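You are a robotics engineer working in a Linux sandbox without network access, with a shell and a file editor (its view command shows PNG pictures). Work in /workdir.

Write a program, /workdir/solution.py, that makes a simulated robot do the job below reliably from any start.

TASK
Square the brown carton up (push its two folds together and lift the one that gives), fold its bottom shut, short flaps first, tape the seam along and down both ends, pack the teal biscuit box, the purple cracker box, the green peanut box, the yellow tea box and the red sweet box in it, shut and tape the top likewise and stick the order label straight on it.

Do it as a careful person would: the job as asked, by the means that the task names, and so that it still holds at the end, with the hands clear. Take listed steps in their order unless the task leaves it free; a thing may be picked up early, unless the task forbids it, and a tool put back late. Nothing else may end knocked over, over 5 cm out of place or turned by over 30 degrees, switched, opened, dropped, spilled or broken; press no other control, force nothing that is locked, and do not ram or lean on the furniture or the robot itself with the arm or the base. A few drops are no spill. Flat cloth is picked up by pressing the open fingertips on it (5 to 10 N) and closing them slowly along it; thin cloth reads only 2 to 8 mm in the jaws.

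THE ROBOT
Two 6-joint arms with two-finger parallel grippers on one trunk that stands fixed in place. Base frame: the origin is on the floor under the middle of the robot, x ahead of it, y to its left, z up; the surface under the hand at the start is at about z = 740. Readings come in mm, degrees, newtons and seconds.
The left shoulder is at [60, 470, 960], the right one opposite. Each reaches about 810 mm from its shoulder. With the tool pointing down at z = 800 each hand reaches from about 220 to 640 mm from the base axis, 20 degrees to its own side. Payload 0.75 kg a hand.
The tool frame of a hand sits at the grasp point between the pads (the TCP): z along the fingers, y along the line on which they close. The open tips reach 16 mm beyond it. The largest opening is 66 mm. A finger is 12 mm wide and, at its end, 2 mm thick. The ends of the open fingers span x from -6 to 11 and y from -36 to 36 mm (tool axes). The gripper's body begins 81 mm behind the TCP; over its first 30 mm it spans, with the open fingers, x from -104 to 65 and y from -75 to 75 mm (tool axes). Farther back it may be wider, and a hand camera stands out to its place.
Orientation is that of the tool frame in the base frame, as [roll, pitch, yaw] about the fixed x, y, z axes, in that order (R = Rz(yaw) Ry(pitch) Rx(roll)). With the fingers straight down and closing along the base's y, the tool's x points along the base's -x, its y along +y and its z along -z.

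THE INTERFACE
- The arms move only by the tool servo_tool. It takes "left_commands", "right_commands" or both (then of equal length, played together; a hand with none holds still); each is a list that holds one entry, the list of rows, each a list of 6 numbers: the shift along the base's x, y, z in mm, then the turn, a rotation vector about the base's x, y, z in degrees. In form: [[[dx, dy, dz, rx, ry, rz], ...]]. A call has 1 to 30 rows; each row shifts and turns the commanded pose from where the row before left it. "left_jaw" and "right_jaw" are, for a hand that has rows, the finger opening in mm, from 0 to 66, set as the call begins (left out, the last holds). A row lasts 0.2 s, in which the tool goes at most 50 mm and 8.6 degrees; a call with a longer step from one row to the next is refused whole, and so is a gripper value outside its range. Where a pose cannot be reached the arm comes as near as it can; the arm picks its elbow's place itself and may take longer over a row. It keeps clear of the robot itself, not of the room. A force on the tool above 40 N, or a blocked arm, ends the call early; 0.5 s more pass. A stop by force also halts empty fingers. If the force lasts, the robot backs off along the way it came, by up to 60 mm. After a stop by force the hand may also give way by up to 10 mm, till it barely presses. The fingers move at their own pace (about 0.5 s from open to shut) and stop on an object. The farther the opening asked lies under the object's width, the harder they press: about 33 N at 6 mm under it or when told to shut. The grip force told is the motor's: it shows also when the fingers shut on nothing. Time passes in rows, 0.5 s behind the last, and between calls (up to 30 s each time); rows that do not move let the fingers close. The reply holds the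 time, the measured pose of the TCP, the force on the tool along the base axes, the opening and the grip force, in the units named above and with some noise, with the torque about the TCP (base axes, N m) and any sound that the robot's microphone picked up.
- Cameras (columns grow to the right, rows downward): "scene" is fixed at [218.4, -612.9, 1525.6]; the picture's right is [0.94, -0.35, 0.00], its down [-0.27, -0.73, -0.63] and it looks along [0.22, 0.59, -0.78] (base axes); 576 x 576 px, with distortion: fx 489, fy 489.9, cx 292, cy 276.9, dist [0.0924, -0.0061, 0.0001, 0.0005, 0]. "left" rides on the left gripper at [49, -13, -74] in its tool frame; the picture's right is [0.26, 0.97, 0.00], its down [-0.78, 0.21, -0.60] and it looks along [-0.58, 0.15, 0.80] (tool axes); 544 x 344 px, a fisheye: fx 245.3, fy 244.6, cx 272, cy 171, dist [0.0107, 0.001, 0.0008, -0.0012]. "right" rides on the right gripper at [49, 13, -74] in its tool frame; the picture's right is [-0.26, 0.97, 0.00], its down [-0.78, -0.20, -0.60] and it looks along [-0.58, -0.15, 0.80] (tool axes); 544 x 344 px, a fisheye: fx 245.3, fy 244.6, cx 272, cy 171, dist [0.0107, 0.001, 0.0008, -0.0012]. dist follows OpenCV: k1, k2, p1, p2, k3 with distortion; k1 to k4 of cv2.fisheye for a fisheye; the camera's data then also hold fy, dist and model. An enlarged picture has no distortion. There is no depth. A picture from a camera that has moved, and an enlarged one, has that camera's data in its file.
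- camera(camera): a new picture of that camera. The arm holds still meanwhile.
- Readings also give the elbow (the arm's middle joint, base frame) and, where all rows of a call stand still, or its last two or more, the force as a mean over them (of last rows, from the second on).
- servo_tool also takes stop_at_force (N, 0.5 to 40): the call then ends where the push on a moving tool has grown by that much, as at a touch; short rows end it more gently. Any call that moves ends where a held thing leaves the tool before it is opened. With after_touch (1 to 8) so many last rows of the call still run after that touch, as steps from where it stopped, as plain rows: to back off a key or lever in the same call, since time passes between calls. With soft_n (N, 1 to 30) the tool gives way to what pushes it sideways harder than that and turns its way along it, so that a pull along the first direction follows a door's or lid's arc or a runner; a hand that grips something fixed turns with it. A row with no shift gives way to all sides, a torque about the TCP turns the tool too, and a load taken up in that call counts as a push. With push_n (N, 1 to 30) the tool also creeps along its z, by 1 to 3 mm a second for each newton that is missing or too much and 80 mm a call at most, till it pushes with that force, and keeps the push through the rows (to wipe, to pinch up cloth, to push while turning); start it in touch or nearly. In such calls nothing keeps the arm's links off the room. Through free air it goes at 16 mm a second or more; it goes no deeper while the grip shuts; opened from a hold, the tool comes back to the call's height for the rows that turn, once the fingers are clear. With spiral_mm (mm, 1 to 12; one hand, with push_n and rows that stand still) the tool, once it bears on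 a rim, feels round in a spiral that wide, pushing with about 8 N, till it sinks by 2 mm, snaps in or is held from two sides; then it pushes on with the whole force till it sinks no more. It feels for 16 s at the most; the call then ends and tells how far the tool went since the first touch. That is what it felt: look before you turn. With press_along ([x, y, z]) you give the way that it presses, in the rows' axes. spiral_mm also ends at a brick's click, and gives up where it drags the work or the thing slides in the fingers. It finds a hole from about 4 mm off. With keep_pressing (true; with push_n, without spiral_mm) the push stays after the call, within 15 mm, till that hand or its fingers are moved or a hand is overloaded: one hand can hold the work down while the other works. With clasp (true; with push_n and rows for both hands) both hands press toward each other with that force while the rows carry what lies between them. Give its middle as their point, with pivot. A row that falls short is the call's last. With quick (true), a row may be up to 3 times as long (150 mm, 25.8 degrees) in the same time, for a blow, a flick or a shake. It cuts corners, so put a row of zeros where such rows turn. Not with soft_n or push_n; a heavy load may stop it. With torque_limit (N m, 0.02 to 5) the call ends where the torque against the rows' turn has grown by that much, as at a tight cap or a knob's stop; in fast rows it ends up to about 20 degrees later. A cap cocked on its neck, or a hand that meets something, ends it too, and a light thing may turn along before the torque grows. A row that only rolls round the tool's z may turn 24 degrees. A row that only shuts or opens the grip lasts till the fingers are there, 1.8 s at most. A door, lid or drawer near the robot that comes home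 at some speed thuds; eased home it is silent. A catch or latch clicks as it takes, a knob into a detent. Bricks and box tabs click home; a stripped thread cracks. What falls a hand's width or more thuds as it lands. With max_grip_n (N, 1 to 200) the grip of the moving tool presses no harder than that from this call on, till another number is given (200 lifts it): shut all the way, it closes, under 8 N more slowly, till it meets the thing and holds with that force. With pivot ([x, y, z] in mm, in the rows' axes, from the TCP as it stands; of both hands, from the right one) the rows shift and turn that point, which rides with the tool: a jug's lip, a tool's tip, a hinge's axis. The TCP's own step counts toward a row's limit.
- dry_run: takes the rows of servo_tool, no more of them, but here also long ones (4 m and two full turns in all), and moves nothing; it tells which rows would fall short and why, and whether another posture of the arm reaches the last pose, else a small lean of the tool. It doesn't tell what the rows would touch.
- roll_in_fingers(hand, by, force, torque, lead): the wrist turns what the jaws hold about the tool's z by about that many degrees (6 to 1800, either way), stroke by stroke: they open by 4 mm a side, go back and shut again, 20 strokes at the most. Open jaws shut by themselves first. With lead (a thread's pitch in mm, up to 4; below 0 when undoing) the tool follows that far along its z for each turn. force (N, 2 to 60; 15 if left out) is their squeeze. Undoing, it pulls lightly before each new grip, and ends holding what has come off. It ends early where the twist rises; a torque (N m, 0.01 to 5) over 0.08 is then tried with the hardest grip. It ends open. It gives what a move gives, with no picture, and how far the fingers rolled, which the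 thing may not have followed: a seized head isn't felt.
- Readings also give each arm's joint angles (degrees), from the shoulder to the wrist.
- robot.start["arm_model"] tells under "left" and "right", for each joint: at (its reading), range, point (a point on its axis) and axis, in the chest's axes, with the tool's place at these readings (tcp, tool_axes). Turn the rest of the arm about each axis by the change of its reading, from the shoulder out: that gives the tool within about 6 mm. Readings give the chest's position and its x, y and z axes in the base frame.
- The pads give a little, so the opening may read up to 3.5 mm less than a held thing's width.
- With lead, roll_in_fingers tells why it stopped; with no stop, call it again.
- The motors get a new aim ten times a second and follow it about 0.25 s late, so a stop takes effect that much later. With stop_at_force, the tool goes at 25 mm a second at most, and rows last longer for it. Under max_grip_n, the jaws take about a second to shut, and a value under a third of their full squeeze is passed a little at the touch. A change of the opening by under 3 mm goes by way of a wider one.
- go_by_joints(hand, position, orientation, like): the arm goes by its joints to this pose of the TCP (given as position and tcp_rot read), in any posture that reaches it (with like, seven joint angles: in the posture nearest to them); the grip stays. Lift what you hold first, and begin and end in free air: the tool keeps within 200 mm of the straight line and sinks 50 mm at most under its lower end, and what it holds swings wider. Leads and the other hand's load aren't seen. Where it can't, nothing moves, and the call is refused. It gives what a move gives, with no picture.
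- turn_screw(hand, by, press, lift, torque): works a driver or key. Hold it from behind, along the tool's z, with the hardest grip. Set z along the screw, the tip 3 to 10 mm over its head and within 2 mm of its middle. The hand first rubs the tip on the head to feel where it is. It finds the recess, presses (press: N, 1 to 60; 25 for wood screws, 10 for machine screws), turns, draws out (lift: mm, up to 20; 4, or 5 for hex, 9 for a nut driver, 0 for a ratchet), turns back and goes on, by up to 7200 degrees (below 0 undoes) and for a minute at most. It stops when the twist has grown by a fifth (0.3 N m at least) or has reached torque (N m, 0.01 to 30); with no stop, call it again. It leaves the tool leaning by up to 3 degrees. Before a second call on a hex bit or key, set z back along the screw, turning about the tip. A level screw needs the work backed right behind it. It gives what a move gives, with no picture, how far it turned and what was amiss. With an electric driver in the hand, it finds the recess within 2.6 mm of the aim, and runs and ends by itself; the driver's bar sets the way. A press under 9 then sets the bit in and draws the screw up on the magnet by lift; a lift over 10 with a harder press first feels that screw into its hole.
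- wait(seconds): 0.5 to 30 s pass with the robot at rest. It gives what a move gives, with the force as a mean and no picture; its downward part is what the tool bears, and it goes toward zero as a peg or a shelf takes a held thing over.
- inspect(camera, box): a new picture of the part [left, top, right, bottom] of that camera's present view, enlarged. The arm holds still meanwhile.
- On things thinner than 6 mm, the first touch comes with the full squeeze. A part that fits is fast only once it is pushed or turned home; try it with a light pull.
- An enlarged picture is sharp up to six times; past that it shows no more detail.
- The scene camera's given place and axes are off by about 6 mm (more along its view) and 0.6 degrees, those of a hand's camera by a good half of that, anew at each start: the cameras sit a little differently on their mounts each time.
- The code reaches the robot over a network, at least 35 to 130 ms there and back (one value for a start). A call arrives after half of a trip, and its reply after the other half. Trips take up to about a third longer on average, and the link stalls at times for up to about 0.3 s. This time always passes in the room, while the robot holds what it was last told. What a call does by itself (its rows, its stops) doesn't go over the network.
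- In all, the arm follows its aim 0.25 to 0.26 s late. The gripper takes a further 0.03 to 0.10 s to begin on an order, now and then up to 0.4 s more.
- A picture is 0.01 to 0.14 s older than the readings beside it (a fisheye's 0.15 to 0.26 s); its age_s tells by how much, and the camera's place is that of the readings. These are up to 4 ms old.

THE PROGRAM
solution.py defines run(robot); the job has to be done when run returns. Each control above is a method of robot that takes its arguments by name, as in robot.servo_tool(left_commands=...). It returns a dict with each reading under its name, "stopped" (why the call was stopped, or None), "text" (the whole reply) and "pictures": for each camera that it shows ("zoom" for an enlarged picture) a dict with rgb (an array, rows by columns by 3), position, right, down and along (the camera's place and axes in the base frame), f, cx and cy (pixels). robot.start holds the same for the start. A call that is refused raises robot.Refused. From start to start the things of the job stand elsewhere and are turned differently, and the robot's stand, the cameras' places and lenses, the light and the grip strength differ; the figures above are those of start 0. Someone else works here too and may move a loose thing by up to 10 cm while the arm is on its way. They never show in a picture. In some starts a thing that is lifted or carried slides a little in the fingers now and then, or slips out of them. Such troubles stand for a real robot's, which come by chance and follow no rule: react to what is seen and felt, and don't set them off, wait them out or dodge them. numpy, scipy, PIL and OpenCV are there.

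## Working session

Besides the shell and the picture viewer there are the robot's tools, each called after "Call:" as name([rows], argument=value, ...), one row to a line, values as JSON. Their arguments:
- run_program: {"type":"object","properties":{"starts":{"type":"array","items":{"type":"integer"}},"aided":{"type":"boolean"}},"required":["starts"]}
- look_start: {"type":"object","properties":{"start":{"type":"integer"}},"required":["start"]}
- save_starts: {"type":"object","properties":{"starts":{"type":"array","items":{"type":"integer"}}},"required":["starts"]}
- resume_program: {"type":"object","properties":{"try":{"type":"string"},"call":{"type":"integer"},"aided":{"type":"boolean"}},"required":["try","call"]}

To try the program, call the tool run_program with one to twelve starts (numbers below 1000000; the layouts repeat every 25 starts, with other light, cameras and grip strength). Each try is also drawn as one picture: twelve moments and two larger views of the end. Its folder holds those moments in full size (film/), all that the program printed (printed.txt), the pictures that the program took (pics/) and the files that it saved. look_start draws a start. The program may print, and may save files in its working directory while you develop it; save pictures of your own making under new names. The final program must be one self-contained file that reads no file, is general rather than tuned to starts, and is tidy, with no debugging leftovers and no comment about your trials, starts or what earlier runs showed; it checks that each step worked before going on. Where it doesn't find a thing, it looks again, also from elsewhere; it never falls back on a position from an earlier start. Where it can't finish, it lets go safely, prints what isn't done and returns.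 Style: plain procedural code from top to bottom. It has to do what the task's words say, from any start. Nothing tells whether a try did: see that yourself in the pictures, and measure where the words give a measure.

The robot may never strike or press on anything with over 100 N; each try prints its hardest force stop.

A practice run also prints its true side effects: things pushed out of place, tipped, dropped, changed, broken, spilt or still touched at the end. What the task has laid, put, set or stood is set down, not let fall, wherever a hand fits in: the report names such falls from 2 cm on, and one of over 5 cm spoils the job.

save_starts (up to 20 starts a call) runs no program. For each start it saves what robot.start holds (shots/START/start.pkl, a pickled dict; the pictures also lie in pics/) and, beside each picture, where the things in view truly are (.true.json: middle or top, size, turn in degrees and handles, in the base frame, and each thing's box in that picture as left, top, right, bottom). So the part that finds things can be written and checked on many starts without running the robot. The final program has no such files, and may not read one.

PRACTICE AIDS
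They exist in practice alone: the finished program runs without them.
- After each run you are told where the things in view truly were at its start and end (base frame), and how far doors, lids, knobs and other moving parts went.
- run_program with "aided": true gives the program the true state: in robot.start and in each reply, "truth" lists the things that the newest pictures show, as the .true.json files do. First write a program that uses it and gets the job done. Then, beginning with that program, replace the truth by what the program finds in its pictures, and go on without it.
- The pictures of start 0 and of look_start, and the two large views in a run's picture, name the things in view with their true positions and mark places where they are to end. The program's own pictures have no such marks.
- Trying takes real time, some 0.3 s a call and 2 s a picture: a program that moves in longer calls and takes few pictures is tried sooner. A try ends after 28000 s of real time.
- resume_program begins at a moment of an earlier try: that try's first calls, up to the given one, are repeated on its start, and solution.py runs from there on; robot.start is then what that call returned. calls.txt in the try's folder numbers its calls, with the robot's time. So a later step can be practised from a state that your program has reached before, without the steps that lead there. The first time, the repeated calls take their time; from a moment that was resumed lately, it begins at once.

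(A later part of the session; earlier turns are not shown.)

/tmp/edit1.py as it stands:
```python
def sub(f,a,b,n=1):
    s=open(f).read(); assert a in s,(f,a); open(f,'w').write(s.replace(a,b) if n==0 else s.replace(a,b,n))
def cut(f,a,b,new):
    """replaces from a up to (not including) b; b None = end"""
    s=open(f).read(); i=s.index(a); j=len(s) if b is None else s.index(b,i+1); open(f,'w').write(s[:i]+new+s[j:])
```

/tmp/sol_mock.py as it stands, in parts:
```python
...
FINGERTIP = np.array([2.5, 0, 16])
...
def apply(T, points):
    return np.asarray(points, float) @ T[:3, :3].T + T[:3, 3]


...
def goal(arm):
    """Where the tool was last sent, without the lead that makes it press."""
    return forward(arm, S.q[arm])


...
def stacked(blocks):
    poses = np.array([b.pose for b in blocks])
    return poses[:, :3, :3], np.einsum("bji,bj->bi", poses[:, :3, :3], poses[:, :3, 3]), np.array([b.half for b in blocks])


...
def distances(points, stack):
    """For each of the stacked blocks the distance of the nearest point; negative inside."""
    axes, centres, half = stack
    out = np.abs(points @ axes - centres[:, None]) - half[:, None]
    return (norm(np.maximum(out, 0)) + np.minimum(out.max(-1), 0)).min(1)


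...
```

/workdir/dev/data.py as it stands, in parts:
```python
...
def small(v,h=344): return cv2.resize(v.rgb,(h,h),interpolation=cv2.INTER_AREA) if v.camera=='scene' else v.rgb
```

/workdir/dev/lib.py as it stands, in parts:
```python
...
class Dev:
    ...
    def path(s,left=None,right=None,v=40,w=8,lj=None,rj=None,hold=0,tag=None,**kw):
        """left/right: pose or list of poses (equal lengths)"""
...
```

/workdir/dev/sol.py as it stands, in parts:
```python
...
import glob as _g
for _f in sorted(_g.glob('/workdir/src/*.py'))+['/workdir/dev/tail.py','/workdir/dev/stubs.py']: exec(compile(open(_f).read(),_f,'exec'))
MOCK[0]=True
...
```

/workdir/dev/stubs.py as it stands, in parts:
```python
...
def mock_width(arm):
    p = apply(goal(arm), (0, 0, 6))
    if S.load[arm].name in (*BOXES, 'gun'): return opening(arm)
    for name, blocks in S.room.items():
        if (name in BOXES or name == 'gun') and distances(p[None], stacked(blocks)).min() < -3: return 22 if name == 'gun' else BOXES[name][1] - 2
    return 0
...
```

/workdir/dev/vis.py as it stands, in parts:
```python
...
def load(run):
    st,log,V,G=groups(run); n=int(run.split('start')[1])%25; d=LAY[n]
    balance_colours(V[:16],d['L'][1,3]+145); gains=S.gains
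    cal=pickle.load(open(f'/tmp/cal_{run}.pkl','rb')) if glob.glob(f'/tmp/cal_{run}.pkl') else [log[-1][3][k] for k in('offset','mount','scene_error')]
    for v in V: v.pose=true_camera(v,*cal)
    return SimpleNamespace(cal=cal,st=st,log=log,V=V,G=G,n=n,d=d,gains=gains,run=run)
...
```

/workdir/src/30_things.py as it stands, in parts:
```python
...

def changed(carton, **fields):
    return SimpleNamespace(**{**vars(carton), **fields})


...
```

```bash
cd /workdir; cat src/20_calib.py; cat dev/vis.py; cat /tmp/e3.py; cat tools/mock2.py tools/mockall.sh
```

```text
# ---------------------------------------------------------------- cameras and their calibration

SURVEY = np.array([[29, 32, 60, 0, 86, 91], [79, 9, 124, -77, 73, 161], [56, -9, 141, -53, 79, 38],
                   [67, -4, 126, -80, 66, -12], [27, 29, 72, 32, 82, -8], [10, 37, 66, 59, 88, -140],
                   [-19, -21, 148, 75, 54, -38]], float)
TEXTURED_PLANES = ((pose((0, 0, 770)), (250, 760, -700, 420)),
                   (pose((810, 0, 850), frame((-0.87, 0, 0.49), (0, 1, 0))), (-130, 160, -900, 400)))
OPEN_FINGERS = np.array([[(0, 116), (55, 124), (196, 94), (198, 132), (144, 242), (114, 320), (130, 344), (0, 344)],
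                         [(349, 132), (332, 160), (351, 260), (356, 344), (544, 344), (534, 236), (505, 216), (470, 214)]])
SHUT_FINGERS = np.array([[(150, 150), (195, 150), (274, 114), (276, 150), (262, 240), (255, 320), (262, 344), (80, 344)],
                         [(274, 114), (262, 150), (264, 260), (264, 344), (450, 344), (425, 215), (405, 185), (360, 170)]])


def true_camera(view, offset, mount, scene_error):
    if view.camera == "scene":
        return stepped(view.given, scene_error)
    arm = view.camera
    local = inverse(forward(arm, view.q)) @ view.given
    return forward(arm, view.q + offset[arm]) @ stepped(local, mount[arm])


def as_view(camera, picture):
    u, _, vt = np.linalg.svd(np.column_stack([picture[k] for k in ("right", "down", "along")]))
    view = SimpleNamespace(camera=camera, rgb=np.ascontiguousarray(picture["rgb"]),
                           given=pose(picture["position"], u @ vt), model=picture.get("model"),
                           dist=picture.get("dist"), centre=vec(picture["cx"], picture["cy"]),
                           focal=vec(picture["f"], picture.get("fy", picture["f"])),
                           q=None if camera == "scene" else read_joints(camera))
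    view.pose = true_camera(view, S.offset, S.mount, S.scene_error)
    view.arms = [b for arm in ARMS if arm != camera for b in arm_blocks(arm, S.q[arm], opening(arm))]
    view.free, view.maps = np.ones(view.rgb.shape[:2], np.uint8), {}
    if view.model == "fisheye":
        free = cv2.circle(0 * view.free, (272, 171), 266, 1, -1)
        for finger in SHUT_FINGERS + (OPEN_FINGERS - SHUT_FINGERS) * opening(camera) / 66:
            cv2.fillPoly(free, [finger.astype(np.int32)], 0)
        view.free = free if camera == "left" else free[:, ::-1].copy()
    return view


def look(camera):
    return as_view(camera, call("camera", camera=camera)["pictures"][camera])


def distortion(view, r):
    """The factor by which the lens stretches the radius r."""
    if not view.model:
        return 1 + 0 * r
    k = view.dist if view.model == "fisheye" else (view.dist[0], view.dist[1], view.dist[4], 0)
    r2 = r * r
    return 1 + r2 * (k[0] + r2 * (k[1] + r2 * (k[2] + r2 * k[3])))


def project(view, points):
    """Picture coordinates; pixel (0, 0) has its middle at (0, 0)."""
    x, y, z = np.float32(np.tensordot(view.pose[:3, :3].T, points, (1, -1)).T - view.pose[:3, 3] @ view.pose[:3, :3]).T
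    across = np.sqrt(x * x + y * y) + 1e-6
    r = np.minimum(np.arctan2(across, z), 1.5)
    if view.model != "fisheye":
        r = np.tan(np.minimum(r, 1.1))
    scale = r * distortion(view, r) / across
    return np.stack([p * scale * f + c - 0.5 for p, f, c in zip((x, y), view.focal.tolist(), view.centre.tolist())], -1)


def local_rays(view, pixels):
    p = (np.asarray(pixels, float) + 0.5 - view.centre) / view.focal
    seen = r = norm(p) + 1e-9
    for _ in range(6):
        r = seen / distortion(view, r)
    angle = r if view.model == "fisheye" else np.arctan(r)
    return np.concatenate([p * (np.sin(angle) / seen)[..., None], np.cos(angle)[..., None]], -1)


def rays(view, pixels):
    return local_rays(view, pixels) @ view.pose[:3, :3].T


def sample(image, pixels, smooth=cv2.INTER_LINEAR):
    """The image's values at these places; zero outside it."""
    flat = pixels.reshape(-1, 2).astype(np.float32)
    padded = np.vstack([flat, np.zeros((1024 - len(flat) % 1024, 2), np.float32)]).reshape(-1, 1024, 2)
    values = cv2.remap(image, padded, None, smooth).reshape(-1, *image.shape[2:])
    return values[:len(flat)].reshape(*pixels.shape[:-1], *image.shape[2:])


def plane_features(view, plane, extent, step=1.2):
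    """Keypoints of the picture as it would look from straight above the plane."""
    x, y = np.meshgrid(np.arange(extent[0], extent[1], step), np.arange(extent[3], extent[2], -step))
    points = apply(plane, np.dstack([x, y, 0 * x]))
    pixels = project(view, points)
    flat = sample(cv2.cvtColor(view.rgb, cv2.COLOR_RGB2GRAY), pixels, cv2.INTER_CUBIC)
    usable = sample(view.free, pixels, cv2.INTER_NEAREST) * (unit(view.pose[:3, 3] - points) @ plane[:3, 2] > 0.3)
    sift = cv2.SIFT_create(1200, contrastThreshold=0.02)
    keys, marks = sift.detectAndCompute(flat, cv2.erode(usable, np.ones((7, 7))))
    if marks is None:
        keys, marks = [], np.zeros((0, 128), np.float32)
    at = (np.array([k.pt for k in keys]).reshape(-1, 2) - 0.25) * step
    points = apply(plane, np.column_stack([extent[0] + at[:, 0], extent[3] - at[:, 1], 0 * at[:, 0]]))
    return SimpleNamespace(points=points, rays=local_rays(view, project(view, points)),
                           marks=np.sqrt(marks / marks.sum(1, keepdims=True)), turns=vec(*[k.angle for k in keys]))


def matched_points(views, features, strict):
    """Points seen in three or more views: for each sighting its view, its point's number, its ray and its place."""
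    first = np.cumsum([0] + [len(f.points) for f in features])
    links = [np.zeros((0, 2), int)]
    for (i, a), (j, b) in itertools.combinations(enumerate(features), 2):
        if min(len(a.points), len(b.points)) < 5:
            continue
        alike = a.marks @ b.marks.T
        alike[norm(a.points[:, None] - b.points) > (60 if strict else 130)] = 0
        alike[np.abs(wrap(a.turns[:, None] - b.turns)) > 25] = 0
        if strict:
            A, B = views[i].pose, views[j].pose
            planes = unit(np.cross(A[:3, 3] - B[:3, 3], a.rays @ A[:3, :3].T))
            alike[np.abs(planes @ B[:3, :3] @ b.rays.T) > 0.015] = 0
        partner, (second, best) = alike.argmax(1), np.partition(alike, -2, axis=1)[:, -2:].T
        good = (alike.argmax(0)[partner] == np.arange(len(partner))) & (1 - best < 0.5 * (1 - np.maximum(second, 0.8)))
        if good.sum() >= 4:
            links.append(np.column_stack([first[i] + np.flatnonzero(good), first[j] + partner[good]]))
    links = np.vstack(links)
    label = connected_components(coo_matrix((np.ones(len(links)), links.T), shape=(first[-1],) * 2), False)[1]
    kept = np.flatnonzero(np.bincount(label)[label] >= 3)
    return (np.searchsorted(first, kept, "right") - 1, label[kept],
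            np.vstack([f.rays for f in features])[kept], np.vstack([f.points for f in features])[kept])


def adjust(views, bundle, heights=None):
    """Fits joint offsets, camera mounts and points to the sightings. Returns the sightings' errors in pixels."""
    def cameras(x, among):
        return [true_camera(v, dict(zip(ARMS, (x[:6], x[6:12]))), dict(zip(ARMS, (x[12:18], x[18:24]))), x[24:])
                for v in among]

    spread = np.r_[[1, 1, 1, 3, 3, 3] * 2, [2.5, 2.5, 2.5, 0.3, 0.3, 0.3] * 2, [8, 8, 8, 0.6, 0.6, 0.6]] / 2
    x = np.concatenate([*S.offset.values(), *S.mount.values(), S.scene_error])
    view_of, point_of, points = bundle.view, bundle.point, bundle.points
    side = unit(np.cross(bundle.rays, (0, 1, 0)))
    sides = np.stack([side, np.cross(bundle.rays, side)], 1) * 245
    for n in range(18):
        poses = np.array(cameras(x, views))
        moves = np.array([[difference(a, b) * 100 for a, b in zip(poses, cameras(x + 0.01 * e, views))]
                          for e in np.eye(30)]).transpose(1, 2, 0)
        axes = np.einsum("nij,nkj->nki", poses[view_of, :3, :3], sides)
        line = points[point_of] - poses[view_of, :3, 3]
        miss = np.einsum("nki,ni->nk", axes, unit(line))
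        weight = (1 + (norm(miss) / max(0.7, 20 * 0.6 ** n)) ** 2) ** (-0.5 if n < 7 else -1)
        by_point = (axes - miss[..., None] * unit(line)[:, None]) * (weight / norm(line))[:, None, None]
        by_turn = np.radians(np.cross(axes, unit(line)[:, None])) * weight[:, None, None]
        by_x = np.concatenate([-by_point, by_turn], 2) @ moves[view_of]
        errors = miss * weight[:, None]
        own, mixed = np.tile(np.eye(3) * 1e-5, (len(points), 1, 1)), np.zeros((len(points), 3, 30))
        pull = np.zeros((len(points), 3))
        np.add.at(own, point_of, by_point.transpose(0, 2, 1) @ by_point)
        np.add.at(mixed, point_of, by_point.transpose(0, 2, 1) @ by_x)
        np.add.at(pull, point_of, np.einsum("nki,nk->ni", by_point, errors))
        if heights is not None:
            known = heights > 0
            own[known, 2, 2] += 0.5
            pull[known, 2] += 0.5 * (points[known, 2] - heights[known])
        own = np.linalg.inv(own)
        flat = by_x.reshape(-1, 30)
        normal = flat.T @ flat + np.diag(spread ** -2.0) - mixed.reshape(-1, 30).T @ (own @ mixed).reshape(-1, 30)
        slope = flat.T @ errors.ravel() + x / spread ** 2 - np.einsum("nij,ni->j", own @ mixed, pull)
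        step = -np.linalg.solve(normal, slope)
        x = x + step
        points -= np.einsum("nij,nj->ni", own, pull + mixed @ step)
    S.offset, S.mount, S.scene_error = dict(zip(ARMS, (x[:6], x[6:12]))), dict(zip(ARMS, (x[12:18], x[18:24]))), x[24:]
    for view, T in zip(views, cameras(x, views)):
        view.pose = T
    return norm(miss)


def calibrate(views):
    """Finds the joints' zero errors and the cameras' true places from what the views have in common."""
    features = [[plane_features(view, *plane) for view in views] for plane in TEXTURED_PLANES]
    for strict in (False, True):
        found = [matched_points(views, of_plane, strict) for of_plane in features]
        labels = np.concatenate([2 * f[1] + k for k, f in enumerate(found)])
        view_of, _, directions, places = (np.concatenate(part) for part in zip(*found))
        point_of = np.unique(labels, return_inverse=True)[1]
        if len(point_of) < 200:
            raise Trouble("the pictures have too little in common to calibrate the arms")
        points = np.array([np.median(places[point_of == k], 0) for k in range(point_of.max() + 1)])
        bundle = SimpleNamespace(view=view_of, point=point_of, rays=directions, points=points)
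        bundle.errors = adjust(views, bundle)
    return bundle


def survey(middle):
    """Pictures of the table, whose things lie round this y, from both hands in very different postures."""
    views, turn = [], vec(np.clip(-middle / 10, -5, 25), 0, 0, 0, 0, 0)
    for q in SURVEY:
        both(q + turn, q - turn, speed=45, turn=8, jaws=dict.fromkeys(ARMS, 66), hold=1)
        views += [look(arm) for arm in ARMS]
    both(*S.parking.values(), speed=45, turn=8)
    S.scene = look("scene")
    return views + [S.scene]


def close_up(point, size):
    """An enlarged picture from the fixed camera of a place that is this wide."""
    half = min(size / 2 * S.scene.focal[0] / norm(point - S.scene.pose[:3, 3]), 287)
    u, v = np.clip(project(S.scene, point), half, 576 - half)
    box = [int(u - half), int(v - half), int(u + half), int(v + half)]
    return as_view("scene", call("inspect", camera="scene", box=box)["pictures"]["zoom"])


def views_of(point, size):
    """New pictures from those cameras that have the place in sight. The hands' cameras lag."""
    views = [close_up(point, size)]
    for arm in ARMS:
        x, y, z = apply(inverse(where(arm)), point) - (49, 0, -74)
        if norm((x, y, z)) < 520 and unit((x, y, z)) @ (-0.58, -0.15 * MIRROR[arm], 0.8) > 0.55:
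            call("wait", seconds=0.5)
            views.append(look(arm))
    return views


def viewing_options(arm, point, normal):
    """Poses in which the hand's camera has a free view of a point on a surface that faces this way."""
    options, camera, things = [], vec(49, 13 * MIRROR[arm], -74), [b for blocks in S.room.values() for b in blocks]
    for towards, tilt, roll, distance in itertools.product(range(-180, 180, 30), (10, 30, 50), (0, 180), (210, 290)):
        R = aim(towards, tilt, roll)
        sight = R @ unit((-0.42, -0.11 * MIRROR[arm], 0.9))
        if -sight @ normal > 0.45 and not hidden(point - sight * distance, point[None], things, 25)[0]:
            options.append(option([tip(point - sight * distance, R, camera)], 25 * (1 + sight @ normal) + distance / 40))
    return options


def peer(point, normal):
    """Pictures of the point from nearby: one, from the idle hand that gets the best view of it, or none."""
    idle = [arm for arm in ARMS if not S.load[arm].name and not S.force[arm].any()]
    ranked = [(best.score, arm, best.first) for arm in idle if (best := choose(arm, viewing_options(arm, point, normal), 66, least=14))]
    if not ranked:
        return []
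    _, arm, q = max(ranked)
    travel(arm, q, 66)
    call("wait", seconds=0.5)
    view = look(arm)
    park(arm)
    return [view]
from data import *
LAY=pickle.load(open('/workdir/dev/layouts.pkl','rb'))
def draw(view,model,T,col=(0,255,0),im=None,crop=None,size=340,ignore=None):
    im=view.rgb.copy() if im is None else im
    for kind,w,m in model.parts:
        P=apply(T,m[:,0]); vis=~hidden(apply(inverse(T),view.pose[:3,3]),m[:,0],model.blocks,2)
        for (u,v) in project(view,P[vis]):
            if kind=='edges' and 0<=u<im.shape[1]-1 and 0<=v<im.shape[0]-1: im[int(round(v)),int(round(u))]=col; im[int(round(v))+1 if v<im.shape[0]-2 else int(v),int(round(u))]=col
    return im
def around(view,im,point,mm,size=300):
    c=project(view,point); h=max(12,mm/2*view.focal[0]/norm(point-view.pose[:3,3]))
    M=np.array([[size/2/h,0,size/2-c[0]*size/2/h],[0,size/2/h,size/2-c[1]*size/2/h]])
    return cv2.warpAffine(im,M,(size,size),flags=cv2.INTER_CUBIC),M
def overlay(view,models,point,mm,size=300,text=''):
    im,M=around(view,view.rgb,point,mm,size)
    for model,T,col in models:
        m=model.parts[0][2]; vis=~hidden(apply(inverse(T),view.pose[:3,3]),m[:,0],model.blocks,2)
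        for u,v in project(view,apply(T,m[vis,0]))@M[:,:2].T+M[:,2]:
            if abs(u)<2000 and abs(v)<2000: cv2.circle(im,(int(round(u)),int(round(v))),1,col,-1)
    cv2.putText(im,text,(3,12),0,.42,(255,255,0),1)
    return im
def load(run):
    st,log,V,G=groups(run); n=int(run.split('start')[1])%25; d=LAY[n]
    balance_colours(V[:16],d['L'][1,3]+145); gains=S.gains
    cal=pickle.load(open(f'/tmp/cal_{run}.pkl','rb')) if glob.glob(f'/tmp/cal_{run}.pkl') else [log[-1][3][k] for k in('offset','mount','scene_error')]
    for v in V: v.pose=true_camera(v,*cal)
    return SimpleNamespace(cal=cal,st=st,log=log,V=V,G=G,n=n,d=d,gains=gains,run=run)
def enter(R,g):
    vars(S).update({k:(dict(v) if isinstance(v,dict) else v) for k,v in g.state.items()}); S.gains=R.gains
    if 'boxes' in g.state: old_state(g.state)
    S.offset,S.mount,S.scene_error=R.cal; TRUTH.clear(); TRUTH.update(g.truth)

OFF={1:(-1,-7),2:(5,-4),3:(3,-2),6:(-2,4),9:(6,-1),11:(6,-3),15:(-9,3),24:(10,2)}
def err(R,T,F,period=360):
    e=difference(T,F); return f"{e[0]-OFF[R.n][0]:3.0f},{e[1]-OFF[R.n][1]:3.0f},{wrap(e[5],period):4.1f}"

def old_state(st):
    S.place={**st['boxes'],'gun':st['gun'],'label':st['label']}; S.rivals=[]; S.mislaid=set(); S.room['label']=S.room.pop('feeder')
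    note_carton(st['carton'] if 'carton' in st else lying(st['tube'].pose,st['tube'].angle))
    S.load={a:SimpleNamespace(**{'name':None if not l.blocks else 'gun' if l.weight>4 else 'x',**vars(l)}) for a,l in st['load'].items()}
import sys; sys.path.insert(0,'/workdir/dev')
from vis import *
rng=np.random.default_rng(1)
for run in sys.argv[1:]:
    R=load(run)
    for i,g in enumerate(R.G):
        enter(R,g); t0=time.time(); cams=''.join(v.camera[0] for v in g.views)
        if g.tag=='tube':
            try: c=true_tube()
            except Exception: continue
            note_carton(changed(c,angle=88 if c.angle>5 else 2,pose=c.pose@pose((*rng.normal(0,12,2),0),rz(rng.normal(0,3))))); S.rivals=[changed(S.carton,angle=a) for a in (2,25,50,70,88)] if c.angle>5 else []
            r=spot('carton',g.views); print(run[4:],g.n,'tube',cams,r,round(c.angle),S.carton.angle,err(R,c.pose,S.carton.pose),f'{time.time()-t0:.1f}s',flush=True)
        if g.tag in('tape end','carton') and S.carton.legs is not None:
            c=true_carton()
            if min(c.flaps[2:])<85 : continue
            note_carton(changed(c,pose=shifted(c.pose,(*OFF[R.n],0)))); top=S.carton.pose@pose(UP*(c.legs+HEIGHT))
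            for v in g.views:
                f=lambda x:'  - ' if x is None else f'{x:.2f}'
                print(run[4:],g.n,v.camera[0],'gun' if S.load['right'].blocks else '   ','top',*[f(tape_shows(v,top@pose(R=rz(t)),15,100)) for t in(0,180)],'ends',*[f(tape_shows(v,top@pose(R=rz(t))@pose((HALF_LONG,0,0),ry(90)),a,b)) for t in(0,180) for a,b in((14,34),(30,44))],flush=True)
        if g.tag=='released':
            print(run[4:],g.n,S.packed,[(v.camera[0],[round(colour_area(v,n,S.carton.pose@pose(UP*55),(105,70))) for n in BOXES]) for v in g.views])
"""runs solution.py against a kinematic stand-in"""
import sys,os,copy,pickle;import numpy as np;os.chdir('/tmp')
g={};exec(compile(open(os.environ.get('SOL','/workdir/solution.py')).read(),os.environ.get('SOL','/workdir/solution.py'),'exec'),g);g['MOCK'][0]=True
from types import SimpleNamespace;G=SimpleNamespace(**g);S=G.S
class Robot:
    Refused=KeyError
    def __init__(s):
        s.start=pickle.load(open(f'/workdir/shots/{sys.argv[1] if len(sys.argv)>1 else 2}/start.pkl','rb'));s.r=s.start;s.t=0;s.n=0;s.pics=dict(s.start['pictures'])
        s.q={a:np.delete(np.array(s.r[a+'_joint angles']),2) for a in G.ARMS};s.cmd={a:G.forward(a,s.q[a]) for a in G.ARMS};s.jaw={a:66 for a in G.ARMS}
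    def sync(s,S,log):
        s.r=S.reading;s.cmd=copy.deepcopy(S.command);s.q={a:G.nearest(a,s.cmd[a],S.q[a]) for a in G.ARMS};s.n=len(log);s.jaw={a:s.r[a+'_gripper_width'] for a in G.ARMS}
    def reply(s):
        r={k:v for k,v in s.r.items() if k not in('truth','pictures')};r['stopped']=None;r['text']='';r['time_s']=round(s.t,1);r['pictures']={}
        for a in G.ARMS:
            q=S.q[a]-S.offset[a];T=G.forward(a,q)
            r[a+'_position']=list(T[:3,3]);r[a+'_tcp_rot']=list(G.Rotation.from_matrix(T[:3,:3]).as_euler('xyz',degrees=True));r[a+'_joint angles']=list(np.insert(q,2,0));r[a+'_gripper_width']=s.jaw[a]
        return r
    def servo_tool(s,**k):
        s.n+=1;seq={a:[s.q[a]] for a in G.ARMS}
        for a in G.ARMS:
            s.jaw[a]=k.get(a+'_jaw',s.jaw[a]) if k.get(a+'_jaw')!=0 else g['mock_width'](a);rows=k.get(a+'_commands',[[]])[0];worst=99;q5=99;jump=0
            for w in rows:
                assert np.linalg.norm(w[:3])<=50 and np.linalg.norm(w[3:])<=8.6
                s.cmd[a]=G.stepped(s.cmd[a],np.array(w));q=G.nearest(a,s.cmd[a],s.q[a])
                if q is None: worst=-99;continue
                jump=max(jump,np.abs(q-s.q[a]).max());s.q[a]=q;worst=min(worst,G.margin(q));q5=min(q5,abs(q[4]));seq[a].append(q)
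            if rows: n=len(rows)
            if worst<2 or jump>20: print(f'!! call {s.n} {a} margin {worst:.0f} q5 {q5:.0f} jump {jump:.0f}',s.q[a],s.cmd[a][:3,3])
        s.t+=.2*n+.6
        if 'check_rows' in g: g['check_rows'](s.n,seq,s.jaw)
        return s.reply()
    def go_by_joints(s,hand,position,orientation,like):
        s.n+=1;s.cmd[hand]=G.pose(position,G.Rotation.from_euler('xyz',orientation,degrees=True).as_matrix());s.q[hand]=G.nearest(hand,s.cmd[hand],np.delete(np.array(like),2));return s.reply()
    def wait(s,seconds): s.n+=1;s.t+=seconds;return s.reply()
    def camera(s,camera,**k): s.n+=1;return {'pictures':{camera:s.pics[camera],'zoom':s.pics[camera]},'stopped':None,'text':''}
    inspect=camera
R=Robot();g['run'](R);print('mock ok, time',round(R.t),'calls',R.n)
#!/bin/bash
# mockall.sh n n n : mock runs in the background on a copy of solution.py
cp /workdir/solution.py /tmp/sol_mock.py; rm -f /tmp/mk*
echo "$@" | tr ' ' '\n' | SOL=/tmp/sol_mock.py OMP_NUM_THREADS=1 OPENBLAS_NUM_THREADS=1 nice -n 19 xargs -P 2 -I{} sh -c 'timeout 1500 python3 /workdir/tools/mock2.py {} > /tmp/mk{} 2>&1'
```

```bash
cd /workdir; cat > /tmp/p1.py <<'EOF'
exec(open('/tmp/edit1.py').read())
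sub('src/30_things.py','''def changed(carton, **fields):
    return SimpleNamespace(**{**vars(carton), **fields})
''','''def changed(thing, **fields):
    return SimpleNamespace(**{**vars(thing), **fields})
''')
sub('dev/stubs.py','''    p = apply(goal(arm), (0, 0, 6))''','''    p = apply(goal(arm), [(0, 0, 6), FINGERTIP])''')
sub('dev/stubs.py','''distances(p[None], stacked(blocks))''','''distances(p, stacked(blocks))''')
EOF
python3 /tmp/p1.py; python3 tools/build.py exp/full.py; cat dev/sol.py dev/data.py; cd dev; timeout 500 python3 /tmp/e3.py 078_start24 078_start2 078_start15 077_start6 077_start24 2>&1 | tail -150
```

```text
"""from sol import * : the program's functions for offline work"""
import glob as _g
for _f in sorted(_g.glob('/workdir/src/*.py'))+['/workdir/dev/tail.py','/workdir/dev/stubs.py']: exec(compile(open(_f).read(),_f,'exec'))
MOCK[0]=True
from PIL import Image
import json,time
def put(ims,cols=1,name='/workdir/view/m.png',scale=1):
    h=max(i.shape[0] for i in ims);w=max(i.shape[1] for i in ims);R=(len(ims)+cols-1)//cols
    M=np.zeros((h*R,w*cols,3),np.uint8)
    for k,i in enumerate(ims):
        if i.ndim==2: i=np.dstack([i]*3)
        M[k//cols*h:k//cols*h+i.shape[0],k%cols*w:k%cols*w+i.shape[1]]=i
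    if scale!=1: M=cv2.resize(M,None,fx=scale,fy=scale,interpolation=cv2.INTER_AREA)
    Image.fromarray(M).save(name)
def getlog(run): return pickle.load(open(logfile(run),'rb'))
def logviews(log,final=None,run=None):
    """views of all pictures in a log; final = state whose calibration to use"""
    V=[];files=sorted((f for f in _g.glob(f'/workdir/runs/{run}/pics/*.png') if '/000_' not in f),key=lambda f:int(f.split('/')[-1].split('_')[0]))
    for n,(name,kw,r,st) in enumerate(log):
        if name in('camera','inspect'):
            vars(S).update(st)
            if final: vars(S).update({k:copy.deepcopy(final[k]) for k in('offset','mount','scene_error')})
            key=kw['camera'] if name=='camera' else 'zoom';pic=dict(r['pictures'][key])
            if 'rgb' not in pic: pic['rgb']=np.array(Image.open(files[len(V)]).convert('RGB'))
            v=as_view(kw['camera'],pic);v.n=n+1;v.truth=r.get('truth');v.state=st;V.append(v)
    return V
from sol import *
RUNS=['077_start1','077_start2','077_start6','077_start24']+[f'078_start{n}' for n in (2,3,6,9,11,15,24)]
def groups(run):
    """(start, log, views, groups): a group is a run of pictures that ends at a tag"""
    st,log=getlog(run); V=logviews(log,log[-1][3],run); G=[]; cur=[]
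    for v in V:
        if cur and v.n!=cur[-1].n+1: cur=[]
        cur.append(v)
        if 'tag' in v.state:
            t={}
            for w in cur: t.update({x['name'].replace('brown carton ',''):x for x in w.truth or []})
            G.append(SimpleNamespace(tag=v.state['tag'],views=cur,state=v.state,truth=t,n=v.n,run=run)); cur=[]
    return st,log,V,G
def small(v,h=344): return cv2.resize(v.rgb,(h,h),interpolation=cv2.INTER_AREA) if v.camera=='scene' else v.rgb
start24 41 tube rs True 2 2  -1, -2,-0.6 0.8s
start24 47 tube rs True 2 2  -2, -1, 0.1 0.7s
start24 53 tube rs True 2 2  -4, -2, 0.6 0.7s
start24 59 tube rs True 2 2  -5, -1, 0.3 0.7s
start24 65 tube rs True 2 2  -3, -2, 0.2 0.7s
start24 71 tube rs True 2 2  -3, -1,-0.1 0.7s
start24 77 tube rs True 2 2  -4, -1, 0.4 0.7s
start24 110 tube rs True 92 92.0  -2, -2, 0.0 4.3s
start24 112 tube rs True 92 90.0  -1,  3, 0.1 4.1s
start24 206 l gun top   -    -  ends 0.09 0.09   -    - 
start24 206 s gun top   -    -  ends   -    -    -    - 
start24 255 r     top 0.65 0.79 ends   -    -    -    - 
start24 255 s     top 0.96 0.29 ends   -    -    -    - 
start24 258 l     top   -    -  ends 1.26 1.29   -    - 
start24 262 r     top   -    -  ends   -    -  0.60 0.56
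start24 265 r     top 0.62 0.78 ends   -    -    -    - 
start24 265 s     top 0.97 0.28 ends   -    -    -    - 
start24 267 r     top 0.64 0.81 ends   -    -    -    - 
start24 267 s     top 0.97 0.29 ends   -    -    -    - 
start24 301 ['green'] [('s', [0, 0, 7, 0, 0]), ('l', [0, 1919, 40, 0, 0])]
start24 355 ['green', 'yellow'] [('s', [0, 0, 339, 0, 4]), ('l', [0, 1008, 3762, 0, 0])]
start24 380 ['green', 'yellow', 'purple'] [('s', [0, 0, 1191, 0, 2]), ('l', [0, 1170, 3944, 2590, 435])]
start24 420 ['green', 'yellow', 'purple', 'teal'] [('s', [231, 51, 791, 0, 0]), ('l', [2200, 1239, 3503, 2183, 157])]
start24 450 ['green', 'yellow', 'purple', 'teal', 'red'] [('s', [220, 62, 1710, 0, 61]), ('l', [434, 1358, 4414, 2041, 3677])]
start24 542 l gun top   -    -  ends 0.06 0.10   -    - 
start24 542 s gun top   -    -  ends   -    -    -    - 
start24 593 r     top 0.47 0.57 ends   -    -    -    - 
start24 593 s     top 1.05 0.36 ends   -    -    -    - 
start24 598 l     top   -    -  ends 1.30 0.96   -    - 
start24 604 r     top   -    -  ends   -    -  0.64 0.82
start24 607 r     top 0.41 0.51 ends   -    -    -    - 
start24 607 s     top 1.07 0.35 ends   -    -    -    - 
start24 640 l gun top   -    -  ends   -    -    -    - 
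start24 640 s gun top   -    -  ends   -    -    -    - 
start2 76 tube rs True 92 92.0  -3,  2,-0.2 4.4s
start2 78 tube rs True 92 92.0  -3,  2,-0.3 4.3s
start2 165 l gun top   -    -  ends 0.05   -    -    - 
start2 165 s gun top   -  0.01 ends   -    -    -    - 
start2 212 l     top   -    -  ends 1.44 1.45   -    - 
start2 216 r     top   -    -  ends   -    -  0.66 0.63
start2 256 ['teal'] [('s', [847, 79, 13, 0, 0]), ('l', [2409, 71, 264, 0, 0])]
start2 276 ['teal', 'green'] [('s', [0, 535, 101, 0, 0]), ('l', [1951, 1896, 109, 0, 3])]
start2 299 ['teal', 'green', 'purple'] [('s', [0, 0, 2, 649, 251]), ('l', [2061, 1914, 157, 2434, 253])]
start15 40 tube rs True 2 2  -0, -3, 0.7 0.7s
start15 74 tube rs True 90 90.0   1, -2, 0.7 4.3s
start15 76 tube rs True 90 90.0   1, -2, 0.6 4.4s
start15 169 l gun top   -    -  ends   -    -    -    - 
start15 169 s gun top   -    -  ends   -    -    -    - 
start15 219 r     top   -    -  ends   -    -    -    - 
start15 219 s     top 0.30 0.31 ends   -    -    -    - 
start15 222 l     top   -    -  ends 0.03 0.02   -    - 
start15 226 r     top   -    -  ends   -    -  0.73 0.77
start15 229 r     top   -    -  ends   -    -    -    - 
start15 229 s     top 0.30 0.29 ends   -    -    -    - 
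start15 231 r     top   -    -  ends   -    -    -    - 
start15 231 s     top 0.29 0.30 ends   -    -    -    - 
start6 41 tube rs True 2 2  -1, -2, 0.6 0.7s
start6 61 tube rs True 2 2   5, -4, 0.6 0.7s
start6 95 tube rs True 90 88   2,  1, 0.4 4.5s
start6 97 tube rs True 90 90.0  -0, -4, 0.5 4.2s
start6 176 l gun top   -    -  ends   -    -    -    - 
start6 176 s gun top   -  0.01 ends   -    -    -    - 
Traceback (most recent call last):
  File "/tmp/e3.py", line 15, in <module>
    if min(c.flaps[2:])<85 : continue
           ^^^^^^^
AttributeError: 'types.SimpleNamespace' object has no attribute 'flaps'
```

```bash
cd /workdir; cat runs/078_start15/printed.txt | tail -5; tail -40 runs/078_start15/marks.txt | cut -c1-200; cat > /tmp/v1.py <<'EOF'
import sys; sys.path.insert(0,'/workdir/dev')
from vis import *
R=load('078_start15')
put([small(v) for v in R.V if v.n in (218,219,222,226,228,229)],3)
EOF
cd dev; timeout 200 python3 /tmp/v1.py
```

```text
layout 15 inliers [  3  20  74  90  60  60  73 139  16 132   0 102  77 109 158]
FAILED in turn_over call 232 t 426.1 Trouble("the right hand cannot get at the carton's right end")
[203] cut |L [ 59 -63 189] e[-1 -1  0] r1 F[ 1  0 24] w0 |R [158 -11 348] e[-37  -2  26] r6 F[ 4 -3  8] w23 >>heard: rip
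[205] away |L [ 60 -63 189] e[ 0 -1  0] r1 F[ 1 -1 24] w0 |R [  5  -7 450] e[-3  1  6] r1 F[  4  11 -13] w22 >>heard: rip, snap
== put_gun_back [] call 206 t 344.6
  K219 [375. -99. 871.] up 1.0 h 145 baB=90 frB=90 leB=93 riB=93
peer left 1
peer right 1
  K229 [375. -99. 871.] up 1.0 h 145 baB=90 frB=90 leB=93 riB=93
== best_place [] call 229 t 395.3
   -> [ 415. -130.] 136
== turn_over [] call 229 t 395.3
  K231 [375. -99. 871.] up 1.0 h 145 baB=90 frB=90 leB=93 riB=93
    0: ease 19 q [ 8 37 57 60 72 -8]..[15 51 86 66 87 12] feeder -9
    1: ease 17 q [   6   41   58   69   78 -134]..[  14   53   87   73   90 -113] feeder -0
    4: ease 16 q [ 6 41 58 69 78 45]..[13 54 87 73 90 67] table 10 feeder -33
    2: ease 16 q [  6  41  57  69  78 -74]..[ 14  54  86  73  90 -52] feeder -24
    3: ease 16 q [  6  41  57  69  78 -14]..[13 54 86 73 90  7] feeder -30
    6: ease 3 q [11 42 26 47 80 57]..[ 18  63  72  49 104  78] feeder -11
    5: ease -0 q [11 42 23 47 80 -2]..[ 19  65  72  49 105  19] feeder 1
    7: ease -2 q [   9   45   24 -125 -107   -7]..[  16   67   71 -122  -85   18] feeder -6
Traceback (most recent call last):
  File "solution.py", line 2241, in guarded
    try: f(*a); _print('done', S.reading['time_s'], 'cpu', round(time.process_time()))
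         ~^^^^
  File "solution.py", line 1973, in run
    pack()
    ~~~~^^
  File "solution.py", line 1951, in pack
    turn_over(packing_place(find_carton(), can_turn_over))
    ~~~~~~~~~^^^^^^^^^^^^^^^^^^^^^^^^^^^^^^^^^^^^^^^^^^^^^
  File "solution.py", line 2225, in g
    r = f(*a, **k)
  File "solution.py", line 1474, in turn_over
    clasp(driver.way, approach("right", pivot_options(poses), 0, "the carton's right end", ["carton"], least=0).way, poses)
                      ~~~~~~~~^^^^^^^^^^^^^^^^^^^^^^^^^^^^^^^^^^^^^^^^^^^^^^^^^^^^^^^^^^^^^^^^^^^^^^^^^^^^^^^^^
  File "solution.py", line 2130, in approach
    try: return _approach(arm, options, jaw, what, ignore, least)
                ~~~~~~~~~^^^^^^^^^^^^^^^^^^^^^^^^^^^^^^^^^^^^^^^^
  File "solution.py", line 618, in approach
    raise Trouble(f"the {arm} hand cannot get at {what}")
<run_path>.Trouble: the right hand cannot get at the carton's right end
```

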